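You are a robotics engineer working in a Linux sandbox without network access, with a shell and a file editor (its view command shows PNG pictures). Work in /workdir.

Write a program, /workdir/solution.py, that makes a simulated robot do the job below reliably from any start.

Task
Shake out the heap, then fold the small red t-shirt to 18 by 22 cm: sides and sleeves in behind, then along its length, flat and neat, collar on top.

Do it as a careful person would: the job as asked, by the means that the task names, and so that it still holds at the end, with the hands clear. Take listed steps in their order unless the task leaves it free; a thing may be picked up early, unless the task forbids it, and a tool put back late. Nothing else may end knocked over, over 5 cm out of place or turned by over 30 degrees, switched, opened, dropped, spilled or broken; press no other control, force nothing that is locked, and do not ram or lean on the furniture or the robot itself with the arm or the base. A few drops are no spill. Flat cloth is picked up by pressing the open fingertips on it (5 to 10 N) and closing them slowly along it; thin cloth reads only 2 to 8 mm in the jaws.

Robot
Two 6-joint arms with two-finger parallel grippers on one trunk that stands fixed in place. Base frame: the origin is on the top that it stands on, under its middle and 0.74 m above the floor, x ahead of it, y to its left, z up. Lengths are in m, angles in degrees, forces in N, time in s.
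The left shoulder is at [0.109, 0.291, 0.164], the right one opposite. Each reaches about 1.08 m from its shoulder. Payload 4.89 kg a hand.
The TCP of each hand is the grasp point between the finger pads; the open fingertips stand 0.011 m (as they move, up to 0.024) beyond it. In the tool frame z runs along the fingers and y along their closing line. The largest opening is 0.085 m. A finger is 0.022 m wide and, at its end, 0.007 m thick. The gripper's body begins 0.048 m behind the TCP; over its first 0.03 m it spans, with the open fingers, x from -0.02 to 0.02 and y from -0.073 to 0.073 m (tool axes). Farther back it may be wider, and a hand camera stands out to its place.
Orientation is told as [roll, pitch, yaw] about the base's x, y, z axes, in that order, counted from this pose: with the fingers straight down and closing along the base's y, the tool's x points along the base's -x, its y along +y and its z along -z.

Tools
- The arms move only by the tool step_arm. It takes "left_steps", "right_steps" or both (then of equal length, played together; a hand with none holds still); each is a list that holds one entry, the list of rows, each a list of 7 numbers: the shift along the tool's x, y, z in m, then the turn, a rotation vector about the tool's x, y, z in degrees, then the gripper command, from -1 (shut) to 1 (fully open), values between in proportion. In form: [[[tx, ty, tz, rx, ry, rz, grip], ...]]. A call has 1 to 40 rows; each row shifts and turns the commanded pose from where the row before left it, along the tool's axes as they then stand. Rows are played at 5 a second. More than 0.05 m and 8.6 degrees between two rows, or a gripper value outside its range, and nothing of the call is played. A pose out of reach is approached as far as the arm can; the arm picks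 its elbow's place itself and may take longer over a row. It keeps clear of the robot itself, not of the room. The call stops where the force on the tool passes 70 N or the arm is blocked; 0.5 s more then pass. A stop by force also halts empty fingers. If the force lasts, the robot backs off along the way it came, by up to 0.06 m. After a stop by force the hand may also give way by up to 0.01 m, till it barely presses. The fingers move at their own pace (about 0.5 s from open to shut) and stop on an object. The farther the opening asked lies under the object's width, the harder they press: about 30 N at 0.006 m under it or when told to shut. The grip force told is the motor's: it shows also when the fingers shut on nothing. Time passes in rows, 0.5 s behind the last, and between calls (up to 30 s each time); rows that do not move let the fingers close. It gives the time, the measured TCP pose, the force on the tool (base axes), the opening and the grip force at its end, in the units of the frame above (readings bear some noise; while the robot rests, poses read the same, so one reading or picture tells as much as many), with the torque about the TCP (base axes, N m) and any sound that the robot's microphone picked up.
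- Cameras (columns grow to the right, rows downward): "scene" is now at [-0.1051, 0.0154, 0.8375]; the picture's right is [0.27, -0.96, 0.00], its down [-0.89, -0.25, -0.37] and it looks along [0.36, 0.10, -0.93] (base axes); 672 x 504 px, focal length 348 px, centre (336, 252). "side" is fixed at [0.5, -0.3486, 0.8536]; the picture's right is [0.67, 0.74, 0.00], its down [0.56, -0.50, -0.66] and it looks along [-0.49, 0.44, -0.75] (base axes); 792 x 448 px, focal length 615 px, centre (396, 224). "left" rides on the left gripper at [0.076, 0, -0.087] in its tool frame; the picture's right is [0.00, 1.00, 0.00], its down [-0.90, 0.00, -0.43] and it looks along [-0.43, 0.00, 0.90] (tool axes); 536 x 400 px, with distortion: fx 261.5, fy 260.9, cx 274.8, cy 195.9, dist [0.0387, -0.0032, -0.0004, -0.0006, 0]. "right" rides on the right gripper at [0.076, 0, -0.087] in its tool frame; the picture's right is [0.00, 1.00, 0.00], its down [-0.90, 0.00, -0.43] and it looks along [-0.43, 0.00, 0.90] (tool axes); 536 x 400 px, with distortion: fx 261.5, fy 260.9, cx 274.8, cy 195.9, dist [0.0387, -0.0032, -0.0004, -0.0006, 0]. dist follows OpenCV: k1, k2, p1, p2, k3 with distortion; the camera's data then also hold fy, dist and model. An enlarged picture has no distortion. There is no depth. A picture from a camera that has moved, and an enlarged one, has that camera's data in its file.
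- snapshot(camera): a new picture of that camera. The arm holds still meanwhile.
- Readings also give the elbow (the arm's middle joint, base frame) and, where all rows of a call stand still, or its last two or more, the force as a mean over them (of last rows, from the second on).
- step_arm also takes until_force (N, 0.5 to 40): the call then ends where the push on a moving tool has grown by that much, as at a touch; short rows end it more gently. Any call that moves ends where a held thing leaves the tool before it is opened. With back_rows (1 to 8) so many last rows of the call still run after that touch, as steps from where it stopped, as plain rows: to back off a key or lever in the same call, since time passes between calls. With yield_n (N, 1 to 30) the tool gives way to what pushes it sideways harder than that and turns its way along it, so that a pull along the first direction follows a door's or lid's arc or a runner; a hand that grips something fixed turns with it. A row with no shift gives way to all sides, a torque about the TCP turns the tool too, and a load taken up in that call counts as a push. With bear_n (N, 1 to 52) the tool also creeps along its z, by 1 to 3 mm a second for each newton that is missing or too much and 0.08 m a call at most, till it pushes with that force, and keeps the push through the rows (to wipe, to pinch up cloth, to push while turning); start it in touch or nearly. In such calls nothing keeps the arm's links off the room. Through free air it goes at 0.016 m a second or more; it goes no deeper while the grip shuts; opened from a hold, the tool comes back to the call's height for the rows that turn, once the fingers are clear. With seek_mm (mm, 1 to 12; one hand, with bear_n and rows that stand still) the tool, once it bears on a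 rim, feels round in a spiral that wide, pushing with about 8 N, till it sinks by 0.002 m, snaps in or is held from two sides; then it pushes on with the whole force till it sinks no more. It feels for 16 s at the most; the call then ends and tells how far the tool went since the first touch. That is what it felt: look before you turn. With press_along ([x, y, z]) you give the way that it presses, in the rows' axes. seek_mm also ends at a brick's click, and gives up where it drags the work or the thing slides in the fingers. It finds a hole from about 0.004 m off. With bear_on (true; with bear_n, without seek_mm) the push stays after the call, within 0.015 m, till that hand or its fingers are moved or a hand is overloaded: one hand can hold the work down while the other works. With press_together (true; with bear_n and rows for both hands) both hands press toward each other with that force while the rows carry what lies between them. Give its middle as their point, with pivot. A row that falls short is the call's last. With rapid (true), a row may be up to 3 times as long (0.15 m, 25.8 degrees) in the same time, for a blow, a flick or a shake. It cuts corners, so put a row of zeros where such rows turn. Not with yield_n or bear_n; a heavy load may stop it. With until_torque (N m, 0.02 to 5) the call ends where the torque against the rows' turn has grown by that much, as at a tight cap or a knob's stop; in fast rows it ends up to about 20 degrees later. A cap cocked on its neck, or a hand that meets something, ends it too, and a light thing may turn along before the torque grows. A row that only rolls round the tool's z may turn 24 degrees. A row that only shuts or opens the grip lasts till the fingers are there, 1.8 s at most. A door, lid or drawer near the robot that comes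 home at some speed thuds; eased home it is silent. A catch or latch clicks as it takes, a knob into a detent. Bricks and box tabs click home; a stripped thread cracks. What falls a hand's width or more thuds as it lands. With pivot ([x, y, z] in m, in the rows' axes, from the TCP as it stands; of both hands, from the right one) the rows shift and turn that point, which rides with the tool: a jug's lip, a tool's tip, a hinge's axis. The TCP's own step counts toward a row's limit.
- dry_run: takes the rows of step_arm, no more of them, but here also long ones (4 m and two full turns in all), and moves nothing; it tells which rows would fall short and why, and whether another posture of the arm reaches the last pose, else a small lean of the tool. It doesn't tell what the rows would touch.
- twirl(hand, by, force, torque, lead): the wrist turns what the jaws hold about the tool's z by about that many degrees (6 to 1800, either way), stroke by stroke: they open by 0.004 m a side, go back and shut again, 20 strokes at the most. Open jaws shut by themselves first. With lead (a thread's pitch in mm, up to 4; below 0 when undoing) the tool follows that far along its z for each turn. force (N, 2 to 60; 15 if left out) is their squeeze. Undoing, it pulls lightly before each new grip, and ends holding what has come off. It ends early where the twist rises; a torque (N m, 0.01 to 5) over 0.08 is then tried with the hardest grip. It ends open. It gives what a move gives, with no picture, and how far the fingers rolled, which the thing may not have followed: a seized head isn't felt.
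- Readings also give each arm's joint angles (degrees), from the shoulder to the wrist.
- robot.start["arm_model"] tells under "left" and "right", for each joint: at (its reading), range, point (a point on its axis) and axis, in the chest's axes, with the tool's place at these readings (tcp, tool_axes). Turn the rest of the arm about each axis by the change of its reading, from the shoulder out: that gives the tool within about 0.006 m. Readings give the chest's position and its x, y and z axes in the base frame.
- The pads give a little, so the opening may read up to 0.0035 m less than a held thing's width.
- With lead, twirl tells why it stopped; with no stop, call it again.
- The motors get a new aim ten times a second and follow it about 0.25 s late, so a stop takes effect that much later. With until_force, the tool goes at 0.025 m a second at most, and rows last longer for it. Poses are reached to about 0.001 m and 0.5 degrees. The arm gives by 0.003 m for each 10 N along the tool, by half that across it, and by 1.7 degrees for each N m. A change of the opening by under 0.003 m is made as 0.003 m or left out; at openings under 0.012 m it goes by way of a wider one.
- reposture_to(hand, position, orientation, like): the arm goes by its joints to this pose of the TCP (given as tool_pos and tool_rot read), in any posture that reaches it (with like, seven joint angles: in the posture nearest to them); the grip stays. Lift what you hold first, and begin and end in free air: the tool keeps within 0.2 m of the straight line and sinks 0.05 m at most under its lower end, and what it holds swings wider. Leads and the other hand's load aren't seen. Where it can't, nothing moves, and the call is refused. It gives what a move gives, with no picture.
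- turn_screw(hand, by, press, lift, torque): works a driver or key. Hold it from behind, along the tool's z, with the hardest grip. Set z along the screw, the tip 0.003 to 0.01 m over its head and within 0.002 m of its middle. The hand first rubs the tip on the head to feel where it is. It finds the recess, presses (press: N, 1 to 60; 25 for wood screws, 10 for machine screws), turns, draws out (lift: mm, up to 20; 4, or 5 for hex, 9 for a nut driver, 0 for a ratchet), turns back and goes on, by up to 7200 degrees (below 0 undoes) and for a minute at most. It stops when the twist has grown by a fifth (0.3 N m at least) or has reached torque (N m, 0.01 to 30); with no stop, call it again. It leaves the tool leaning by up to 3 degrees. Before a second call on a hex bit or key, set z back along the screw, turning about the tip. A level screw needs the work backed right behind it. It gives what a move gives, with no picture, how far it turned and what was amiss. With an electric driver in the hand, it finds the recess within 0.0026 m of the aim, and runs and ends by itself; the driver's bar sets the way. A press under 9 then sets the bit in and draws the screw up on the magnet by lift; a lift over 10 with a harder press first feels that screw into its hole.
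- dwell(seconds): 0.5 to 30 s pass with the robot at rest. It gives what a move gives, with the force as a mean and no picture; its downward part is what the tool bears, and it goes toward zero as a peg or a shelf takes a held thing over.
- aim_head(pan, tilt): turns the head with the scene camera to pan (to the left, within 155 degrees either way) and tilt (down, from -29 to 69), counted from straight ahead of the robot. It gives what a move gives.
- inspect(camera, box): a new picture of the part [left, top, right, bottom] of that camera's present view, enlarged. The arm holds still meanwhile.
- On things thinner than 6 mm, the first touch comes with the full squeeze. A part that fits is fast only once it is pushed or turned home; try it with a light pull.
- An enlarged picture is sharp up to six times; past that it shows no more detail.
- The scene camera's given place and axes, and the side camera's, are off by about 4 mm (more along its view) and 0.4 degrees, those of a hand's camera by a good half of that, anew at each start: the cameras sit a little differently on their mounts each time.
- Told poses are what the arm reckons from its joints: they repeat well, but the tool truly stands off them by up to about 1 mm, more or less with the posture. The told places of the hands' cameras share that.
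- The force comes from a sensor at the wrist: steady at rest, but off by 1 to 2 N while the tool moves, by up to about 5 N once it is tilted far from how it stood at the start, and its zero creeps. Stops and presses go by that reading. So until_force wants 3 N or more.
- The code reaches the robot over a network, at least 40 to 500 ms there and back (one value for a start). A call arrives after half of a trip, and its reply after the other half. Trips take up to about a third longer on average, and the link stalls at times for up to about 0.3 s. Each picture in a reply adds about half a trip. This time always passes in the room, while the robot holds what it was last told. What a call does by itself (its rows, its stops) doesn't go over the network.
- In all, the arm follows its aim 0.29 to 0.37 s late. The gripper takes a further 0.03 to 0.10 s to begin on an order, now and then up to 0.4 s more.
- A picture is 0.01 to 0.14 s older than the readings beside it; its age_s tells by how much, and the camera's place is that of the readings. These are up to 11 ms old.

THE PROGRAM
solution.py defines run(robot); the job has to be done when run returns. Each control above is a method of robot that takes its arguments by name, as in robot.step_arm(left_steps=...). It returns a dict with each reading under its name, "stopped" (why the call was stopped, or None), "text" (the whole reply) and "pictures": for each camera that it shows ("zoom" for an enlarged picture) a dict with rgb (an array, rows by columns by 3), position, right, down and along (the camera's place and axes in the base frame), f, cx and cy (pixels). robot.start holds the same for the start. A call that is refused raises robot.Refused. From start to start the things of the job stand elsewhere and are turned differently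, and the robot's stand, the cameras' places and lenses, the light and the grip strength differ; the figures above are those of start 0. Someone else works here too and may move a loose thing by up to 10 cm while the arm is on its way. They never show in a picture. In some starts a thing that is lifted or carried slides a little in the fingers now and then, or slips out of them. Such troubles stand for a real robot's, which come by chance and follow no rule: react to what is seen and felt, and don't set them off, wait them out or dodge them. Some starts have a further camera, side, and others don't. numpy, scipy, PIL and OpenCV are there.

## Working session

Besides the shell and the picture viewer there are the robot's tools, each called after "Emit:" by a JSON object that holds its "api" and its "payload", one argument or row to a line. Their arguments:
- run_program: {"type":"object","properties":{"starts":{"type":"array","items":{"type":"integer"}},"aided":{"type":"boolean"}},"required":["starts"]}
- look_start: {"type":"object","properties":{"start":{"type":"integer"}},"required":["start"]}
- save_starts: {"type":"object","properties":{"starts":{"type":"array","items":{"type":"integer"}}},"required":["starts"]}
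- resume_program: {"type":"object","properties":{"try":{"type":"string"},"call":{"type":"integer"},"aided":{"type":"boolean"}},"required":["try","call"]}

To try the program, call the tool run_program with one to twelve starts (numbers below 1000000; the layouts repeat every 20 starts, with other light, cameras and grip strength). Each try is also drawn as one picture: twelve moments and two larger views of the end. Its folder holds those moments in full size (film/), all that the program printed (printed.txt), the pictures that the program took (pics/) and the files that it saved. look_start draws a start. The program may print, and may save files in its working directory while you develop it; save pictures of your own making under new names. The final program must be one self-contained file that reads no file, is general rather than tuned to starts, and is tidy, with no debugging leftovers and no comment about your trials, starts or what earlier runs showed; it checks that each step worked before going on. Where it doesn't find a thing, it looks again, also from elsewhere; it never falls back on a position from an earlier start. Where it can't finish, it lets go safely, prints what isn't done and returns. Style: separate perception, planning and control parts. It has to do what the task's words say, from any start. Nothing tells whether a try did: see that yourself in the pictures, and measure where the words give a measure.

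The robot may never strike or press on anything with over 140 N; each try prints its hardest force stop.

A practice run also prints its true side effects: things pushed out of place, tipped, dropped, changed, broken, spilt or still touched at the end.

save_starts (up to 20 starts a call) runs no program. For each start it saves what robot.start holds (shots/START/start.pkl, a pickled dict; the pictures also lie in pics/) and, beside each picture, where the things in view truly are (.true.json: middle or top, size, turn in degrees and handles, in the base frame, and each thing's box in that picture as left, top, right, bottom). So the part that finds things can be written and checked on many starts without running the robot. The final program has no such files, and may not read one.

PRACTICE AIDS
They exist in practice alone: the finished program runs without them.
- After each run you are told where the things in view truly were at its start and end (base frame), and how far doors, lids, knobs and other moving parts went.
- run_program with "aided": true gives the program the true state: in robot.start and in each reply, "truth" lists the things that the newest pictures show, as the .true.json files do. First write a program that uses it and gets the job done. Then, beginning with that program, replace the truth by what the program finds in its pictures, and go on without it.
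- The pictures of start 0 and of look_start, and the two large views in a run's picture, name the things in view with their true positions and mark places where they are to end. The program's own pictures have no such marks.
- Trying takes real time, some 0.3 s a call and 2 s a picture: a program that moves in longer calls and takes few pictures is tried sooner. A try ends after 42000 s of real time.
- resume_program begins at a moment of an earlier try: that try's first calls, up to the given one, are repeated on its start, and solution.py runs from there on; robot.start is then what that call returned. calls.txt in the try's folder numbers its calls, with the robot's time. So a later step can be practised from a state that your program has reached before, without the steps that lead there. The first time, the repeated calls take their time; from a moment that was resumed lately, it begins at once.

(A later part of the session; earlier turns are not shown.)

```bash
cd /workdir && cat src/p3.py src/p4.py
```

```text
# --------------------------------------------------------------------------
# Control
# --------------------------------------------------------------------------

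OPEN_WIDTH, FIRM_HOLD = 0.085, 0.0012
BOTH = np.array([True, True])
COMPLIANCE = np.array([0.00015, 0.00015, 0.0003])


class Arms:
    """Plays paths on the robot and keeps track of where the hands were told to be."""

    def __init__(self, robot):
        self.robot = robot
        self.state = np.zeros((2, 6))
        self.opening = np.full(2, OPEN_WIDTH)
        self.read(robot.start)

    def read(self, reply):
        """Take in a reply's readings. Gives how far the hands are from where they were sent."""
        self.widths = np.array([reply[hand + "_grip_width"] for hand in HANDS])
        self.holding = (self.widths > 0.0005) & (self.opening == 0)
        forces = np.array([reply[hand + "_contact_force"] for hand in HANDS])
        poses = np.array([[*reply[hand + "_tool_pos"], *np.radians(reply[hand + "_tool_rot"])] for hand in HANDS])
        poses[:, :3] += FINGERTIP * tool_axes(poses)[:, :, 2] - COMPLIANCE * forces
        off = np.column_stack([poses[:, :3] - self.state[:, :3], wrap(poses[:, 3:] - self.state[:, 3:])])
        # The told orientation is truer than a reading under load, unless the hand was stopped.
        off[np.abs(off[:, 3:]).max(1) < 0.025, 3:] = 0
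        self.state = self.state + off
        return np.linalg.norm(off[:, :3], axis=1).max()

    def steps(self, poses, openings):
        """The rows of step_arm for both hands: shifts and turns along the tool's own axes."""
        poses = np.concatenate([self.state[None], poses])
        axes = tool_axes(poses)
        tcp = poses[..., :3] - FINGERTIP * axes[..., 2]
        steps = {}
        for arm, hand in enumerate(HANDS):
            back = axes[:-1, arm].transpose(0, 2, 1)
            shifts = np.einsum("nij,nj->ni", back, np.diff(tcp[:, arm], axis=0))
            turns = Rotation.from_matrix(back @ axes[1:, arm]).as_rotvec(degrees=True)
            grips = np.clip(2 * openings[:, arm] / OPEN_WIDTH - 1, -1, 1)
            steps[hand + "_steps"] = [np.column_stack([shifts, turns, grips]).tolist()]
        return steps

    def play(self, path, openings=None, **options):
        """Move along a path, to its end or to a touch that was asked for."""
        openings = np.broadcast_to(self.opening if openings is None else openings, (len(path), 2))
        share = 3 if options.get("rapid") else 1
        rows, state = [], self.state
        for goal, opening in zip(path, openings):
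            rows += [(pose, opening) for pose in join([state, goal], 0.049 * share, 0.144 * share)[1:]]
            state = goal
        for first in range(0, len(rows), 40):
            poses, gaps = map(np.array, zip(*rows[first:first + 40]))
            try:
                reply = self.robot.step_arm(**self.steps(poses, gaps), **options)
            except self.robot.Refused as refusal:
                raise Setback(f"a move was refused: {refusal}") from refusal
            self.state, self.opening = poses[-1], gaps[-1]
            missed, stop = self.read(reply), reply["stopped"]
            if stop and "until_force" in options and "as much as was asked" in stop:
                return
            if stop:
                raise (Slip if "left the tool" in stop else Setback)(stop)
            if missed > 0.03:
                raise Setback("a hand fell short of its path")

    def carry(self, path, **options):
        """Play a path with cloth in both hands."""
        self.play(path, **options)
        if not self.holding.all():
            raise Slip("the cloth has left a hand")

    def row_of(self, path):
        """The row of a path that the hands are nearest to."""
        return np.linalg.norm(path[..., :3] - self.state[:, :3], axis=-1).sum(1).argmin()

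    def play_on(self, path):
        """Play what is left of a path, even if the cloth slips out meanwhile."""
        for _ in range(len(HANDS) + 1):
            with contextlib.suppress(Slip):
                return self.play(path[self.row_of(path):])

    def travel(self, goal, room, opening=None):
        self.play(travel_path(self.state, goal, room)[1:], opening)

    def move(self, hands, pose, step, **options):
        """Move the marked hands straight to their part of a pose."""
        self.play(join([self.state, np.where(hands[:, None], pose, self.state)], step)[1:], **options)

    def touch(self, pose, thickness, hands=BOTH):
        """Set the fingertips down on cloth about this thick."""
        self.move(hands, raised(pose, thickness + 0.01), 0.03)
        self.move(hands, raised(pose, -0.004), 0.005, until_force=4)

    def pinch(self):
        """Press the open fingertips on the cloth and close them slowly. Marks the hands that got no firm hold."""
        openings = np.vstack([self.opening, np.linspace(self.opening, 0, 5)])
        self.play([self.state] * len(openings), openings, bear_n=6)
        self.play_on(self.state[None])
        return self.widths < FIRM_HOLD

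    def reopen(self, hands, opening):
        """Open the marked hands just off the cloth, so that they do not rub it back."""
        with contextlib.suppress(Slip):
            self.move(hands, raised(self.state, 0.008), 0.01)
        self.release(opening * hands)

    def stroke(self, path):
        """Slide the touching fingertips along a path, pressing lightly."""
        self.play(self.state + (path - path[0]) * [1, 1, 0, 0, 0, 0], bear_n=4)

    def release(self, opening):
        self.play([self.state] * 2, opening)

    def sweep_off(self, sweep, opening):
        self.release(0.016)
        self.play(sweep, opening)


class Cameras:
    """The head's camera and those on the hands."""

    AIMS = ((0, 58), (0, 68), (25, 62), (-25, 62))

    def __init__(self, robot):
        self.robot = robot
        self.aim = self.whole = None

    def snapshot(self, camera):
        return self.robot.snapshot(camera=camera)["pictures"][camera]

    def turn_head(self, aim):
        if aim != self.aim:
            self.robot.aim_head(pan=aim[0], tilt=aim[1])
            self.aim, self.whole = aim, self.snapshot("scene")

    def enlarged(self, points):
        """A new, enlarged picture of the head's camera that takes in these points."""
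        self.turn_head(self.AIMS[0])
        pixels = project(self.whole, points)
        size = self.whole["rgb"].shape[1::-1]
        box = np.r_[pixels.min(0).clip(0, size), pixels.max(0).clip(0, size)].round().astype(int)
        return self.robot.inspect(camera="scene", box=box.tolist())["pictures"]["zoom"]

    def search(self, read):
        """What read makes of the first whole picture that suits it, looking one way after another."""
        for aim in self.AIMS:
            self.aim = None
            self.turn_head(aim)
            try:
                return read(self.whole)
            except Setback as setback:
                last = setback
        raise last

    def find_shirt(self, room):
        """The outline of the shirt on the table, and the picture that shows it."""
        def read(picture):
            return shirt_on_table(picture, room), picture

        try:
            return read(self.enlarged([[x, y, 0] for x in (0.03, room.far) for y in (-0.28, 0.36)]))
        except Setback:
            return self.search(read)


# --------------------------------------------------------------------------
# The job
# --------------------------------------------------------------------------

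FOLDS = (("fold one side in", functools.partial(side_fold, 1)),
         ("fold the other side in", functools.partial(side_fold, -1)),
         ("fold along the length", length_fold))
CROSSWISE, LENGTHWISE = np.eye(2)
MOST_LIFTS = 14
SIZE_TOLERANCE = 0.025
# Seen aslant, the packet's height adds about this much to its width and its length.
SEEN_SIDES = (0.015, 0.005)


class Job:
    """The steps in their order, each with the look that tells whether it worked."""

    def __init__(self, robot):
        self.arms, self.cameras = Arms(robot), Cameras(robot)
        self.room = self.cameras.search(lambda picture: Room(picture, robot_capsules(self.arms.state)))
        self.outline = self.picture = self.last_held = None
        self.likely_along = CROSSWISE
        self.lifts = self.misses = 0
        self.left_to_do = []

    def park(self):
        """Take the hands out of the view; if they are stuck, first give the arms more room."""
        try:
            self.arms.travel(park_pose(self.arms.state, self.room), self.room)
        except Setback:
            self.arms.play(relax(raised(self.arms.state, 0.03)[None], ROAM, self.room, spare=0.025))
            self.arms.travel(park_pose(self.arms.state, self.room), self.room)

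    def look(self):
        self.park()
        self.outline, self.picture = self.cameras.find_shirt(self.room)

    def look_at_shirt(self):
        self.look()
        return Shirt(self.outline, self.picture, self.likely_along)

    def let_go(self):
        """Set down what the hands hold and open them."""
        if self.arms.holding.any():
            with contextlib.suppress(Setback):
                self.arms.play_on(set_down_path(self.arms.state, self.arms.holding, self.room))
        if not self.arms.opening.all():
            self.arms.release(LIFT_OPENING)

    @property
    def depth(self):
        """How much farther in the cloth is gripped after misses."""
        return 0.004 * (self.misses % 4)

    def touch(self, path, opening, thickness):
        """Touch the cloth as planned, corrected by the hands' own view. Gives the path that begins there."""
        self.arms.travel(path[0], self.room, opening)
        pictures = [self.cameras.snapshot(hand) for hand in HANDS]
        shift, fit = cloth_shift(self.outline, pictures, path[1, :, :2])
        if fit > 0.7:
            path = path + np.r_[shift, 0, 0, 0, 0]
        elif not self.misses:
            raise Setback("the shirt is not where it was seen")
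        self.arms.touch(path[1], thickness)
        return path[1:]

    def take(self, path, opening, thickness):
        """Pinch the cloth with both hands. Gives the path that begins there, and whether one had to try twice."""
        path = self.touch(path, opening, thickness)
        missed = self.arms.pinch()
        if missed.any():
            self.arms.reopen(missed, opening + 0.006)
            self.arms.touch(path[0], thickness, missed)
            if self.arms.pinch().any():
                self.arms.release(opening)
                raise Setback("a hand has pinched too little cloth")
        return path, missed.any()

    def shake(self, path, widest):
        """Lift the cloth, draw it taut and shake it. Gives how far it hangs down."""
        self.lifts += 1
        self.arms.carry(path[1:np.argmax(path[:, 0, 2]) + 1])
        self.arms.carry(stretch_path(self.arms.state, widest)[1:], until_force=3)
        self.arms.carry(shake_path(self.arms.state), rapid=True)
        view = [[HANG[0], HANG[1] + side * 0.3, z] for side in (1, -1) for z in (0.0, HANG[2] + 0.02)]
        return hanging_length(self.cameras.enlarged(view), self.arms.state)

    def lay(self, wishes):
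        path = first_possible(lambda wish: lay_path(wish, self.room), wishes)
        self.arms.play(path[1:-SWEEP_ROWS])
        self.last_held = self.arms.state[:, :2]
        self.arms.sweep_off(path[-SWEEP_ROWS:], 0.03)
        self.likely_along = CROSSWISE if abs(bar_angle(path[-1])) < 1 else LENGTHWISE
        self.misses = 0

    def lift_by_corners(self):
        pairs = corner_grips(self.outline, self.last_held, self.depth)[self.misses // 4:]
        path = first_possible(lambda grips: plan_pinch(grips, lambda pinch, _: lift_path(pinch), self.room), pairs)
        path, _ = self.take(path, LIFT_OPENING, 0.015)
        older_first = np.argsort(hung_by(path[0, :, :2], self.last_held))
        length = self.shake(path, 0.54)
        wishes = crosswise_lays(self.arms.state, length, self.room)
        if hand_span(self.arms.state) < 0.36 and length > 0.33:
            angles = (math.pi / 2, -math.pi / 2)
            wishes = lengthwise_lays(self.arms.state, angles, min(length, 0.45), self.room) + wishes
        self.lay(wishes)
        self.last_held = self.last_held[older_first]

    def lift_by_hem(self, hem, turn_over):
        path = plan_pinch(hem_grips(self.outline, hem, self.depth),
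                          lambda pinch, _: hem_carry(pinch, hem, turn_over, self.room), self.room)
        path, _ = self.take(path, LIFT_OPENING, 0.005)
        length = self.shake(path, HEM_SPAN + 0.04)
        angles = [hem_lay_angle(path[0], hem, turn_over)]
        self.lay(lengthwise_lays(self.arms.state, angles, SHIRT_LENGTH, self.room)
                 + crosswise_lays(self.arms.state, length, self.room))

    def draw_out_sleeves(self, body):
        path = first_possible(
            lambda way: plan_pinch(sleeve_strokes(self.outline, body, self.room, heading(way)), stroke_path, self.room),
            (body.left, body.along))
        self.arms.stroke(self.touch(path, 0.0, 0.015))

    def can_fold(self, body):
        try:
            for _, choose in FOLDS:
                plan_fold(choose(self.outline, body, self.room, 0), self.room)
        except Setback:
            return False
        return True

    def shake_out(self):
        """Lift, shake and lay the shirt till it lies open on its front. Gives its body frame."""
        lifts_before, hem_tries, smoothings = self.lifts, 0, 0
        self.misses = 0
        while self.misses < 10:
            shirt, shaken = self.look_at_shirt(), self.lifts > lifts_before
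            if shaken and shirt.is_face_down and shirt.sleeve_reach < SLEEVE_OUT - 0.015:
                with contextlib.suppress(Setback):
                    self.draw_out_sleeves(shirt.body)
                shirt = self.look_at_shirt()
            if shaken and shirt.is_face_down:
                lies_well = shirt.is_smooth and shirt.body.along @ LENGTHWISE > 0.97
                if (lies_well or smoothings >= 2 or self.lifts >= MOST_LIFTS) and self.can_fold(shirt.body):
                    return shirt.body
                smoothings += 1
            if self.lifts >= MOST_LIFTS:
                break
            if shirt.is_open and not self.misses:
                hem_tries = 0
            try:
                if shirt.hem_is_spread and hem_tries < 3:
                    hem_tries += 1
                    self.lift_by_hem(shirt.hem, turn_over=not shirt.is_face_down)
                else:
                    hem_tries = 0
                    self.lift_by_corners()
            except Setback as setback:
                print("Trying again:", setback)
                self.misses += 1
                self.let_go()
        raise Setback("the shirt could not be laid open")

    def carry_over(self, fold):
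        """Take a flap over its line; if it slips on the way there, take it back."""
        path, twice = self.take(plan_fold(fold, self.room), fold.opening, 0.015)
        arch, sweep = np.split(shortened(path, fold) if twice else path, [-SWEEP_ROWS])
        try:
            for part in np.split(arch[1:], [len(arch) // 3]):
                self.arms.carry(part)
        except Slip as slip:
            if self.arms.row_of(arch) < 0.75 * len(arch):
                self.arms.play_on(np.concatenate([arch[:0:-1], [raised(arch[0], 0.006)]]))
                self.arms.sweep_off(with_sweep(self.arms.state[None], -fold.inward, 0.005)[1:], 0.03)
                raise Setback("the cloth has slipped") from slip
            self.arms.play_on(arch)
        self.arms.sweep_off(sweep, 0.016 + fold.sweep / 4)
        self.arms.play(unhook_path(self.arms.state, fold, self.room)[1:])

    def look_for(self, ring, body, tolerance):
        """Look for a shirt with this outline, wherever it now lies. Gives its body frame."""
        self.look()
        shape = np.column_stack(body.measure(np.vstack([ring, ring[:1]])))
        body, misfit = self.outline.match(shape, body.along)
        if misfit > tolerance:
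            raise Setback("the shirt has not the shape that it should have")
        return body

    def fold(self, choose, body):
        """Make one fold and check it. Gives the body frame as it then lies."""
        for self.misses in range(4):
            fold, ring = choose(self.outline, body, self.room, self.depth), self.outline.ring
            try:
                self.carry_over(fold)
            except Setback as setback:
                print("Trying again:", setback)
                self.let_go()
                body = self.look_for(ring, body, 0.018)
            else:
                return self.look_for(ring[(ring - fold.line) @ fold.inward > 0], body, 0.014)
        raise Setback("the cloth could not be taken over the fold")

    def pat_flat(self, body):
        """Press the folded shirt down. Gives the body frame as it then lies."""
        try:
            path = pat_path(self.arms.state, Frame(self.outline.centre, body.along), self.room)
            self.arms.travel(path[0], self.room, PAT_OPENING)
            self.arms.play(path[1:])
        except Setback as setback:
            print("Not patted flat all over:", setback)
        return self.look_for(self.outline.ring, body, 0.014)

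    def check_packet(self, body):
        width, length, filled = packet_size(self.outline, body)
        width, length = width - SEEN_SIDES[0], length - SEEN_SIDES[1]
        size = f"{100 * width:.1f} by {100 * length:.1f} cm"
        if max(abs(width - FOLDED_WIDTH), abs(length - FOLDED_LENGTH)) > SIZE_TOLERANCE or filled < 0.85:
            raise Setback(f"the packet measures {size} and fills {filled:.0%} of that")
        if creased_share(self.picture, self.outline, body) > 0.03:
            raise Setback("the packet's top is not smooth")
        print("The shirt is folded to", size)

    def attempt(self):
        self.left_to_do = ["shake out"] + [name for name, _ in FOLDS]
        body = self.shake_out()
        for _, choose in FOLDS:
            del self.left_to_do[0]
            body = self.fold(choose, body)
        self.check_packet(self.pat_flat(body))


def run(robot):
    try:
        job = Job(robot)
    except Setback as setback:
        print("Nothing is done:", setback)
        return
    for _ in range(4):
        try:
            return job.attempt()
        except Setback as setback:
            print("Setback:", setback)
            with contextlib.suppress(Setback):
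                job.let_go()
                job.park()
        if job.lifts >= MOST_LIFTS:
            break
    print("Not done:", ", ".join(job.left_to_do))
```

```bash
cd /workdir && cat dev/zooms.py; cat dev/tap.py dev/dbg.py dev/log.py dev/v19.py | head -150; grep -v TRUTH runs/032_start118/log.txt | cut -c1-260 | tail -50
```

```text
import sys,glob; sys.path.insert(0,'/workdir/dev')
from util import *
run,starts,cols=sys.argv[1:4]; res=float(sys.argv[4]); box=eval(sys.argv[5]); last=int(sys.argv[6]) if len(sys.argv)>6 else 99; ims=[]
for s in starts.split(','):
    fs=sorted(glob.glob(f'/workdir/runs/{run}_start{s}/pics/*zoom.png')); c0=load(fs[0][:-4]); sel=[]
    for f in fs:
        c=load(f[:-4])
        if c['rgb'].shape==c0['rgb'].shape and abs(c['f']-c0['f'])<1: sel.append((f,c))
    for f,c in sel[-last:]:
        im=top(c,*box,res,0.004); g=im.astype(float); m=((g[...,1]<0.56*g[...,2])&(g[...,1]-g[...,0]<0.27*(g[...,2]-g[...,0]))&(g[...,2]>35))
        im=np.clip(im*(180/np.median(g[...,2][m])),0,255).astype(np.uint8)
        for x in np.arange(0.1,0.65,0.05):
            for y in np.arange(-0.25,0.4,0.05): cv2.circle(im,(int((box[3]-y)/res),int((box[1]-x)/res)),1,(255,255,255),-1)
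        cv2.putText(im,f'{s}:{f.split("/")[-1][:3]}',(5,20),0,0.6,(0,255,0),2); ims.append(im)
cv2.imwrite('/workdir/dev/v.jpg',grid(ims,int(cols)),[1,90])

import time
class Tap:
    """dev: logs every call"""
    def __init__(s, robot):
        s.r = robot; s.start = robot.start; s.Refused = robot.Refused; s.T = None; s.n = 0
        s.note(robot.start)
    def note(s, r):
        for t in r.get("truth", []) or []:
            if "shirt" in t["name"]:
                s.T = t
                print("   TRUTH", {k: v for k, v in t.items() if k not in ("name", "box")})
    def __getattr__(s, name):
        def call(**kw):
            t = time.time()
            r = getattr(s.r, name)(**kw)
            s.n += 1
            o = {k: v for k, v in kw.items() if not k.endswith("_steps")}
            n = len(kw["left_steps"][0]) if "left_steps" in kw else ""
            print("#%d" % s.n, name, n, o, "real %.0f" % (time.time() - t), "clock", r.get("clock"), r.get("stopped") or "")
            if name == "step_arm":
                for h in HANDS:
                    print("     ", h[0], r[h + "_tool_pos"], r[h + "_tool_rot"], "F", r[h + "_contact_force"], "w", r[h + "_grip_width"], r[h + "_grip_force"])
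                extra = [l for l in r["text"].split("\n") if not l.startswith(("left_", "right_", "clock", "chest", "head", "left joints", "right joints", "stopped"))]
                if extra: print("      TEXT", extra)
            elif kw.get("camera") == "scene":
                s.note(r)
            return r
        return call


def cnames():
    L=LINKS; n=[]
    n+=[f"{h} slack {k}" for h in "LR" for k in ("radius","near","reach","bend","roll")]
    n+=[f"{h} self {k}" for h in "LR" for k in L[5:]]
    n+=[f"{h} mast {k}" for h in "LR" for k in L[2:]]
    n+=[f"arm-arm L {k}" for k in L[1:]]
    n+=[f"{h} far {k} {e}" for h in "LR" for k in L[1:] for e in (0,1)]
    n+=[f"{h} rightwall {k} {e}" for h in "LR" for k in L[1:] for e in (0,1)]
    n+=[f"{h} thing {k} {e}" for h in "LR" for e in (0,1) for k in L[5:]]
    n+=[f"{h} table {k} {e}" for h in "LR" for e in (0,1) for k in L[5:-1]]
    return n
_relax=relax; _cl=clearances; _last=[None]
def clearances(states, room):
    c=_cl(states, room)
    if len(c)==_last[0]: _last.append((states,c))
    return c
def relax(path, give, room, **k):
    _last[:]=[len(path)]
    try: return _relax(path, give, room, **k)
    except Setback:
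        for tag,(s,c) in (("first",_last[1]),("last",_last[-1])):
            r,k=np.unravel_index(c.argmin(),c.shape)
            print("  DBG",tag,"row",r,"of",len(path),cnames()[k],round(c[r,k],3),s[r,:,:3].round(3).tolist(),np.degrees(s[r,:,3:]).round().tolist())
        raise

# dev: logging around the real functions
def _wrap(name, show):
    f = globals()[name]
    def g(*a, **k):
        t = time.process_time(); r = f(*a, **k); print(name, show(r, *a), "cpu %.1f" % (time.process_time() - t)); return r
    globals()[name] = g
_wrap("cloth_shift", lambda r, *a: (r[0].round(4).tolist(), round(float(r[1]), 3)))
_wrap("plan_pinch", lambda r, *a: (r[1, :, :2].round(4).tolist(), np.degrees(r[1, :, 3:]).round().tolist(), "end", r[-min(6, len(r)), :, :3].round(3).tolist(), r[-1, :, :2].round(3).tolist(), "lean", np.degrees(np.abs(r[:, :, 3:5]).max()).round()))
_wrap("lay_path", lambda r, w, *a: (r[-6, :, :3].round(3).tolist(), np.degrees(r[-6, :, 3:]).round().tolist(), "ymax", w[:, :, 1].mean(1).max().round(3), "lean", np.degrees(np.abs(r[:, :, 3:5]).max()).round()))
_wrap("hanging_length", lambda r, p, st: (round(r, 3), "span", hand_span(st).round(3)))
_wrap("front_seam", lambda r, *a: round(float(r), 4))
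_wrap("packet_size", lambda r, *a: np.round(r, 4).tolist())
_Shirt = Shirt
class Shirt(_Shirt):
    def __init__(s, o, pic, al):
        _Shirt.__init__(s, o, pic, al)
        print("shirt", "hem" * int(s.hem_is_spread), "open" * int(s.is_open), "down" * int(s.is_face_down), "smooth" * int(s.is_smooth), s.body.origin.round(3), s.body.along.round(3),
              "len %.3f area %.4f" % (s.body.measure(o.ring)[0].max(), o.area), [np.round(s.body.measure(sleeve_end(o, s.body, k).place), 3).tolist() for k in (1, -1)])
_look_for = Job.look_for
def look_for(s, ring, body, tol):
    try:
        return _look_for(s, ring, body, tol)
    finally:
        b, m = s.outline.match(np.column_stack(body.measure(np.vstack([ring, ring[:1]]))), body.along)
        E = lambda k: [round(1000 * s.outline.edge(b, k * b.left, b.place(a, 0))) for a in (0.03, 0.1, 0.17, 0.25, 0.33) if a < b.measure(s.outline.ring)[0].max() - 0.02]
        print("look_for misfit %.4f" % m, "moved", np.round(body.measure(b.origin), 3), "turn %.1f" % math.degrees(heading(b.along) - heading(body.along)), "edges", E(1), E(-1), "along", np.percentile(b.measure(s.outline.ring)[0], [0, 5, 95, 100]).round(3))
Job.look_for = look_for
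_run = run
def run(robot):
    i = IDS.get(tuple(robot.start["left_tool_pos"]))
    if "variant" in globals(): variant(i)
    _run(Tap(robot))
# dev: extra logging
_wrap("creased_share", lambda r, *a: round(float(r), 4))
_wrap("pat_path", lambda r, *a: (len(r), np.degrees(r[0, :, 3:]).round().tolist(), "lean", np.degrees(np.abs(r[:, :, 3:5]).max()).round()))
_wrap("unhook_path", lambda r, *a: (len(r), (r[-1] - r[0]).round(3).tolist()))
_reopen = Arms.reopen
def reopen(s, hands, opening):
    print("REPINCH", hands, s.widths); _reopen(s, hands, opening)
Arms.reopen = reopen
      l [0.3025, 0.2083, 0.0281] [0.0, -3.3, -0.4] F [0.8, 0.7, 6.3] w 0.0028 43.2
      r [0.4403, 0.1958, 0.05] [0.0, -2.7, 179.9] F [0.0, -0.1, 0.1] w 0.0463 0.0
#76 step_arm 6 {'until_force': 4} real 85 clock 201.8 stopped in row 6 (right hand): the force on the tool changed by as much as was asked; the commanded pose now lies on the row's line, as far along as the tool got
      l [0.3026, 0.2083, 0.0286] [0.0, -3.2, -0.4] F [0.3, -0.4, 2.4] w 0.0028 42.8
      r [0.4404, 0.1961, 0.0262] [0.2, -2.7, 179.9] F [-0.6, -0.3, 3.0] w 0.0463 0.4
#77 step_arm 6 {'bear_n': 6} real 144 clock 205.9 
      l [0.3028, 0.2083, 0.0283] [0.0, -3.1, -0.4] F [-0.2, -0.4, 4.4] w 0.0028 43.0
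      r [0.441, 0.1971, 0.0288] [-0.1, -2.9, 179.9] F [-1.2, 0.0, 5.2] w 0.0036 43.6
#78 step_arm 1 {} real 53 clock 207.2 
      l [0.3028, 0.2083, 0.0283] [0.0, -3.1, -0.4] F [-0.4, -0.3, 3.6] w 0.0028 43.2
      r [0.441, 0.1971, 0.0288] [-0.1, -2.9, 179.9] F [-1.2, 0.0, 5.3] w 0.0036 42.1
#79 step_arm 6 {} real 74 clock 209.5 
      l [0.3006, 0.092, 0.16] [-3.3, -3.8, -0.2] F [0.6, 0.1, -0.1] w 0.0028 42.5
      r [0.4393, 0.0836, 0.1504] [-2.6, -3.0, 179.9] F [-1.1, -0.2, 0.0] w 0.0036 43.1
#80 step_arm 12 {} real 99 clock 213.2 
      l [0.2979, -0.1041, 0.0448] [-6.1, -9.4, -0.2] F [0.0, 0.3, 1.9] w 0.0028 42.3
      r [0.4416, -0.0943, 0.0449] [-1.3, -7.7, 179.6] F [-0.7, -0.4, 1.8] w 0.0036 42.5
#81 step_arm 2 {} real 53 clock 214.9 
      l [0.2978, -0.104, 0.0448] [-6.1, -9.4, -0.2] F [0.1, 0.1, 1.1] w 0.0155 0.0
      r [0.4415, -0.0943, 0.0449] [-1.3, -7.7, 179.6] F [-0.5, -0.1, 1.1] w 0.0155 0.1
#82 step_arm 5 {} real 63 clock 217.0 
      l [0.298, -0.1644, 0.0443] [-5.7, -12.0, -0.3] F [0.1, 1.2, -0.3] w 0.0308 0.3
      r [0.4421, -0.1504, 0.044] [8.7, -7.5, 179.1] F [0.1, 0.4, 1.0] w 0.0308 0.2
unhook_path (8, [[0.0, 0.03, 0.1, 0.0, 0.0, 0.0], [0.0, 0.03, 0.1, 0.0, 0.0, 0.0]]) cpu 0.0
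#83 step_arm 7 {} real 55 clock 219.5 
      l [0.2979, -0.1341, 0.1439] [-5.8, -12.0, -0.3] F [-0.1, 0.5, -0.4] w 0.0308 0.1
      r [0.4423, -0.1203, 0.1443] [8.7, -7.4, 179.2] F [-0.2, -0.2, 0.4] w 0.0308 0.0
#84 step_arm 17 {} real 10 clock 224.1 
      l [0.4529, 0.4097, 0.2448] [0.0, 0.0, -0.6] F [0.7, 0.3, 0.0] w 0.0308 0.1
      r [0.4491, -0.2999, 0.2443] [0.3, -0.1, 91.6] F [-0.3, -0.5, 0.7] w 0.0308 0.0
#85 inspect  {'camera': 'scene', 'box': [211, 203, 433, 373]} real 2 clock None 
look_for misfit 0.0080 moved [-0.017 -0.001] turn -4.4 edges [83, 89, 87] [87, 94, 95] along [0.003 0.007 0.224 0.225]
pat_path (56, [[0.0, 0.0, -4.0], [0.0, 0.0, 92.0]], 'lean', np.float64(0.0)) cpu 0.0
#86 step_arm 14 {} real 9 clock 228.8 
      l [0.4462, -0.0459, 0.0851] [0.3, 0.1, -5.0] F [-0.2, -0.2, 0.2] w 0.0308 0.0
      r [0.4495, -0.3003, 0.2443] [0.3, -0.1, 91.7] F [-0.1, 0.2, 0.4] w 0.0308 0.1
#87 step_arm 40 {} real 148 clock 237.9 
      l [0.3726, -0.1043, 0.0319] [-0.1, -0.2, -4.9] F [-0.8, 1.0, 7.4] w 0.0308 0.3
      r [0.4493, -0.2999, 0.2446] [0.2, -0.1, 91.7] F [-0.2, 0.0, 0.4] w 0.0308 0.1
#88 step_arm 16 {} real 93 clock 242.3 
      l [0.4433, -0.1107, 0.0845] [0.0, -0.1, -4.9] F [0.5, 0.0, 0.0] w 0.0308 0.0
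      r [0.4485, -0.3, 0.2437] [0.3, -0.1, 91.7] F [0.2, 0.0, 0.3] w 0.0308 0.1
#89 step_arm 16 {} real 15 clock 246.6 
      l [0.4522, 0.4096, 0.2447] [-0.1, 0.1, -4.9] F [-0.2, 0.3, 0.2] w 0.0308 0.1
      r [0.4499, -0.2995, 0.2452] [0.3, -0.1, 91.7] F [0.1, -0.4, 0.7] w 0.0308 0.0
#90 inspect  {'camera': 'scene', 'box': [211, 203, 433, 373]} real 2 clock None 
look_for misfit 0.0016 moved [0.001 0.001] turn 0.1 edges [84, 89, 87] [87, 94, 96] along [0.003 0.006 0.226 0.227]
packet_size [0.1892, 0.2233, 0.9366] cpu 0.0
creased_share 0.0013 cpu 0.0
The shirt is folded to 17.4 by 21.8 cm
```

```bash
cd /workdir && python dev/zooms.py 032 "118 120" 4 0.001 "(0.1,0.55,-0.27,0.3)" 4; ls runs/032_start118 runs/032_start118/film
```

```text
runs/032_start118:
calls.txt
film
film.png
log.txt
pics
printed.txt
solution.py

runs/032_start118/film:
00_0s.png
01_16s.png
02_39s.png
03_63s.png
04_82s.png
05_93s.png
06_118s.png
07_135s.png
08_159s.png
09_194s.png
10_217s.png
11_247s.pngTraceback (most recent call last):
  File "/workdir/dev/zooms.py", line 5, in <module>
    fs=sorted(glob.glob(f'/workdir/runs/{run}_start{s}/pics/*zoom.png')); c0=load(fs[0][:-4]); sel=[]
                                                                                  ~~^^^
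IndexError: list index out of range
```

```bash
cd /workdir && python dev/zooms.py 032 118,120 4 0.0011 "(0.1,0.55,-0.27,0.27)" 4; grep -v TRUTH runs/032_start118/log.txt | cut -c1-200 | grep -n -A24 "^#68" ; echo; grep -v TRUTH runs/032_start120/log.txt | cut -c1-220 | tail -110 | head -84
```

```text
212:#68 snapshot  {'camera': 'right'} real 3 clock None 
213-cloth_shift ([-0.011, 0.003], 0.941) cpu 0.0
214-#69 step_arm 3 {} real 16 clock 187.8 
215-      l [0.3025, 0.209, 0.0499] [-0.1, -3.1, -0.3] F [0.2, 0.2, -0.2] w 0.04 0.0
216-      r [0.4404, 0.1957, 0.049] [0.0, -2.9, 179.5] F [0.2, -0.2, 0.7] w 0.04 0.1
217-#70 step_arm 6 {'until_force': 4} real 66 clock 190.2 stopped in row 6 (left hand): the force on the tool changed by as much as was asked; the commanded pose now lies on the row's line, as far along a
218-      l [0.3021, 0.2087, 0.026] [-0.3, -3.1, -0.3] F [-0.4, 0.9, 2.6] w 0.04 0.1
219-      r [0.4407, 0.197, 0.0277] [0.3, -2.9, 179.5] F [-0.2, -0.2, 1.5] w 0.0405 0.7
220-#71 step_arm 6 {'bear_n': 6} real 121 clock 193.5 
221-      l [0.3025, 0.2083, 0.0281] [0.0, -3.3, -0.4] F [0.9, 0.8, 6.2] w 0.0028 42.5
222-      r [0.4413, 0.1966, 0.0282] [0.0, -2.6, 179.9] F [-0.4, -0.6, 5.3] w 0.0 34.5
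223-#72 step_arm 1 {} real 61 clock 195.0 
224-      l [0.3025, 0.2083, 0.0281] [0.0, -3.3, -0.4] F [1.0, 0.7, 6.2] w 0.0028 42.8
225-      r [0.4413, 0.1966, 0.0282] [0.0, -2.7, 179.9] F [-0.7, -0.7, 5.4] w 0.0 35.2
226-REPINCH [False  True] [0.0028 0.    ]
227-#73 step_arm 1 {} real 57 clock 196.3 
228-      l [0.3025, 0.2083, 0.0281] [0.0, -3.3, -0.4] F [1.0, 0.5, 6.4] w 0.0028 43.4
229-      r [0.4412, 0.1966, 0.0338] [0.1, -2.7, 179.9] F [-0.2, -0.5, -0.1] w 0.0 34.4
230-#74 step_arm 2 {} real 69 clock 198.1 
231-      l [0.3025, 0.2083, 0.0281] [0.0, -3.3, -0.4] F [1.0, 0.5, 6.2] w 0.0028 42.7
232-      r [0.4412, 0.1967, 0.0341] [0.0, -2.7, 179.9] F [-0.2, -0.3, -0.2] w 0.0463 0.1
233-#75 step_arm 1 {} real 56 clock 199.5 
234-      l [0.3025, 0.2083, 0.0281] [0.0, -3.3, -0.4] F [0.8, 0.7, 6.3] w 0.0028 43.2
235-      r [0.4403, 0.1958, 0.05] [0.0, -2.7, 179.9] F [0.0, -0.1, 0.1] w 0.0463 0.0
236-#76 step_arm 6 {'until_force': 4} real 85 clock 201.8 stopped in row 6 (right hand): the force on the tool changed by as much as was asked; the commanded pose now lies on the row's line, as far along 

  DBG last row 2 of 26 R slack roll -0.057 [[0.22, 0.174, 0.0], [0.356, 0.177, 0.0]] [[0.0, -8.0, -175.0], [0.0, -39.0, -153.0]]
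  DBG first row 0 of 26 R slack roll -0.112 [[0.22, 0.174, 0.09], [0.356, 0.177, 0.09]] [[0.0, 0.0, 5.0], [0.0, 0.0, -175.0]]
  DBG last row 2 of 26 R slack roll -0.057 [[0.22, 0.174, 0.0], [0.356, 0.177, 0.0]] [[0.0, 4.0, 5.0], [0.0, -39.0, -154.0]]
  DBG first row 0 of 26 R slack roll -0.13 [[0.356, 0.177, 0.09], [0.22, 0.174, 0.09]] [[0.0, 0.0, -175.0], [0.0, 0.0, -175.0]]
  DBG last row 2 of 26 R slack roll -0.065 [[0.356, 0.177, 0.0], [0.22, 0.174, 0.0]] [[0.0, -35.0, -166.0], [0.0, -29.0, -145.0]]
  DBG first row 0 of 26 R slack roll -0.13 [[0.356, 0.177, 0.09], [0.22, 0.174, 0.09]] [[0.0, 0.0, 5.0], [0.0, 0.0, -175.0]]
  DBG last row 2 of 26 R slack roll -0.063 [[0.356, 0.177, 0.0], [0.22, 0.174, 0.0]] [[0.0, 43.0, 5.0], [0.0, -34.0, -146.0]]
plan_pinch ([[0.2201, 0.1738], [0.3563, 0.1766]], [[0.0, -5.0, 5.0], [0.0, 5.0, 5.0]], 'end', [[0.247, -0.166, 0.02], [0.382, -0.147, 0.02]], [[0.252, -0.225], [0.387, -0.206]], 'lean', np.float64(11.0)) cpu 0.7
#65 step_arm 16 {} real 12 clock 147.6 
      l [0.217, 0.1725, 0.1157] [2.3, -4.7, 4.7] F [0.0, 0.4, 0.6] w 0.0405 0.0
      r [0.3563, 0.1774, 0.1156] [-1.8, 5.4, 5.0] F [0.6, 0.4, 0.7] w 0.0405 0.1
#66 snapshot  {'camera': 'left'} real 1 clock None 
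#67 snapshot  {'camera': 'right'} real 1 clock None 
cloth_shift ([0.001, 0.002], 0.968) cpu 0.0
#68 step_arm 3 {} real 9 clock 149.4 
      l [0.2195, 0.1755, 0.0498] [0.2, -4.8, 4.9] F [-0.3, -0.1, 0.8] w 0.0405 0.1
      r [0.3606, 0.1786, 0.0498] [0.1, 5.3, 4.6] F [0.4, 0.1, 0.6] w 0.0405 0.0
#69 step_arm 6 {'until_force': 4} real 45 clock 151.4 stopped in row 6 (right hand): the force on the tool changed by as much as was asked; the commanded pose now lies on the row's line, as far along as the tool got
      l [0.2198, 0.1749, 0.0272] [0.1, -4.8, 4.9] F [-0.1, 0.7, 2.0] w 0.0405 0.2
      r [0.36, 0.179, 0.0283] [-0.1, 5.3, 4.6] F [0.0, -0.7, 2.8] w 0.0405 0.5
#70 step_arm 6 {'bear_n': 6} real 452 clock 163.6 
      l [0.2195, 0.1746, 0.0283] [-0.3, -4.7, 4.8] F [1.3, 0.8, 4.6] w 0.0037 38.9
      r [0.3601, 0.1791, 0.0293] [0.0, 5.2, 5.0] F [0.2, -1.3, 5.7] w 0.0012 1.4
#71 step_arm 1 {} real 42 clock 164.6 
      l [0.2194, 0.1746, 0.0283] [-0.3, -4.7, 4.7] F [1.2, 0.9, 4.8] w 0.0037 38.6
      r [0.3601, 0.1791, 0.0293] [0.0, 5.2, 5.0] F [0.1, -1.5, 6.0] w 0.0012 2.0
#72 step_arm 6 {} real 72 clock 166.6 
      l [0.2275, 0.0508, 0.1628] [-2.1, -9.0, 4.6] F [0.1, 1.1, 0.5] w 0.0032 38.8
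      r [0.3679, 0.0558, 0.1552] [2.9, 3.3, 5.1] F [0.6, -0.1, 0.0] w 0.0005 0.2
#73 step_arm 7 {} real 78 clock 168.8 
      l [0.2185, 0.1757, 0.0311] [-0.2, -4.9, 4.7] F [0.3, 0.0, 1.2] w 0.0037 38.4
      r [0.36, 0.1789, 0.0308] [-0.1, 5.3, 4.9] F [0.0, -0.1, 0.2] w 0.0005 0.0
#74 step_arm 2 {} real 43 clock 170.2 
      l [0.2185, 0.1759, 0.0311] [-0.2, -4.9, 4.7] F [0.2, 0.6, 0.7] w 0.0163 0.0
      r [0.3599, 0.1788, 0.0309] [0.0, 5.2, 4.9] F [0.3, -0.3, 0.4] w 0.0156 0.0
#75 step_arm 5 {} real 48 clock 172.0 
      l [0.2185, 0.1806, 0.0297] [-0.2, -4.9, 4.6] F [-0.5, -0.2, 0.6] w 0.0304 0.3
      r [0.3597, 0.1842, 0.031] [0.0, 5.2, 4.9] F [0.6, 0.0, 0.6] w 0.0304 0.0
Trying again: the cloth has slipped
#76 step_arm 19 {} real 39 clock 176.6 
      l [0.45, 0.4103, 0.2444] [-0.1, 0.2, 4.5] F [0.2, 0.0, 0.8] w 0.0304 0.1
      r [0.4512, -0.3003, 0.2442] [0.2, -0.1, 4.9] F [0.5, 0.0, 0.4] w 0.0304 0.1
#77 inspect  {'camera': 'scene', 'box': [192, 208, 448, 391]} real 2 clock None 
look_for misfit 0.0131 moved [-0.004 -0.006] turn 4.0 edges [87, 87, 86, 85, 81] [91, 95, 96, 98, 96] along [0.007 0.014 0.428 0.443]
  DBG first row 0 of 24 R slack roll -0.101 [[0.2, 0.16, 0.09], [0.343, 0.125, 0.09]] [[0.0, 0.0, -171.0], [0.0, 0.0, -171.0]]
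  DBG last row 2 of 24 R slack roll -0.05 [[0.2, 0.16, 0.0], [0.343, 0.125, 0.0]] [[0.0, -2.0, -171.0], [0.0, -40.0, -150.0]]
  DBG first row 0 of 24 R slack roll -0.101 [[0.2, 0.16, 0.09], [0.343, 0.125, 0.09]] [[0.0, 0.0, 9.0], [0.0, 0.0, -171.0]]
  DBG last row 2 of 24 R slack roll -0.05 [[0.2, 0.16, 0.0], [0.343, 0.125, 0.0]] [[0.0, 1.0, 9.0], [0.0, -40.0, -150.0]]
  DBG first row 0 of 24 R slack roll -0.125 [[0.343, 0.125, 0.09], [0.2, 0.16, 0.09]] [[0.0, 0.0, -171.0], [0.0, 0.0, -171.0]]
  DBG last row 2 of 24 R slack roll -0.062 [[0.343, 0.125, 0.0], [0.2, 0.16, 0.0]] [[0.0, -39.0, -166.0], [0.0, -31.0, -143.0]]
  DBG first row 0 of 24 R slack roll -0.125 [[0.343, 0.125, 0.09], [0.2, 0.16, 0.09]] [[0.0, 0.0, 9.0], [0.0, 0.0, -171.0]]
  DBG last row 2 of 24 R slack roll -0.059 [[0.343, 0.125, 0.0], [0.2, 0.16, 0.0]] [[0.0, 48.0, 11.0], [0.0, -37.0, -144.0]]
plan_pinch ([[0.2005, 0.1602], [0.3432, 0.1254]], [[0.0, -0.0, 9.0], [0.0, -0.0, 9.0]], 'end', [[0.246, -0.141, 0.02], [0.372, -0.065, 0.02]], [[0.255, -0.2], [0.381, -0.125]], 'lean', np.float64(12.0)) cpu 0.9
#78 step_arm 14 {} real 10 clock 181.6 
      l [0.2001, 0.16, 0.1162] [0.0, 0.1, 8.5] F [0.3, 0.1, 0.3] w 0.0405 0.1
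      r [0.3417, 0.125, 0.1156] [-0.2, -0.2, 8.6] F [0.6, 0.0, 0.8] w 0.0405 0.2
#79 snapshot  {'camera': 'left'} real 1 clock None 
#80 snapshot  {'camera': 'right'} real 1 clock None 
cloth_shift ([0.001, 0.001], 0.968) cpu 0.0
#81 step_arm 3 {} real 9 clock 183.4 
      l [0.2018, 0.1613, 0.0496] [0.0, 0.1, 8.5] F [0.0, 0.3, 0.5] w 0.0405 0.1
      r [0.345, 0.1264, 0.0495] [-0.1, -0.2, 8.6] F [0.7, -0.1, 0.9] w 0.0405 0.2
#82 step_arm 6 {'until_force': 4} real 55 clock 185.4 stopped in row 6 (left hand): the force on the tool changed by as much as was asked; the commanded pose now lies on the row's line, as far along as the tool got
      l [0.2025, 0.1608, 0.0263] [-0.3, 0.1, 8.5] F [-0.9, 1.3, 3.3] w 0.0405 0.0
      r [0.3443, 0.1274, 0.0272] [-0.2, -0.2, 8.6] F [-0.1, 0.1, 2.5] w 0.0407 0.6
#83 step_arm 6 {'bear_n': 6} real 163 clock 188.7 
      l [0.2025, 0.1607, 0.0279] [-0.2, -0.2, 8.4] F [-0.1, 0.8, 4.2] w 0.0044 38.8
      r [0.3446, 0.1271, 0.0288] [0.2, -0.2, 8.9] F [1.1, -1.1, 5.8] w 0.0069 23.5
#84 step_arm 1 {} real 61 clock 189.7 
      l [0.2025, 0.1607, 0.0279] [-0.2, -0.2, 8.4] F [-0.1, 0.6, 4.0] w 0.0044 39.0
      r [0.3446, 0.1271, 0.0288] [0.2, -0.3, 8.9] F [1.0, -1.2, 5.7] w 0.0069 23.5
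#85 step_arm 5 {} real 91 clock 191.4 
      l [0.2153, 0.0545, 0.1442] [-1.9, -3.4, 8.6] F [0.0, 0.6, 0.5] w 0.0039 39.0
      r [0.3556, 0.0518, 0.1047] [1.9, 1.0, 9.1] F [0.0, 0.3, -0.7] w 0.0064 22.2
#86 step_arm 11 {} real 120 clock 194.4 
      l [0.2423, -0.1393, 0.0457] [-0.2, -9.9, 8.6] F [-0.5, 0.6, 2.9] w 0.0044 39.5
      r [0.3768, -0.0638, 0.0446] [0.2, 8.0, 8.8] F [0.3, -0.5, 1.7] w 0.0064 22.2
#87 step_arm 2 {} real 57 clock 195.9 
      l [0.2422, -0.1395, 0.0447] [-0.2, -9.9, 8.6] F [-0.6, 0.4, 1.7] w 0.0163 0.1
      r [0.3768, -0.0638, 0.0441] [0.2, 8.0, 8.8] F [0.7, -0.6, 1.0] w 0.0163 0.2
#88 step_arm 5 {} real 61 clock 197.7 
      l [0.2521, -0.1988, 0.0458] [-2.3, -9.9, 8.7] F [-0.2, 1.3, 1.3] w 0.0313 0.0
      r [0.3861, -0.1234, 0.0446] [1.1, 9.0, 8.9] F [0.9, -0.4, 0.4] w 0.0315 0.3
unhook_path (8, [[-0.004, 0.03, 0.1, 0.0, 0.0, 0.0], [-0.004, 0.03, 0.1, 0.0, 0.0, 0.0]]) cpu 0.0
```

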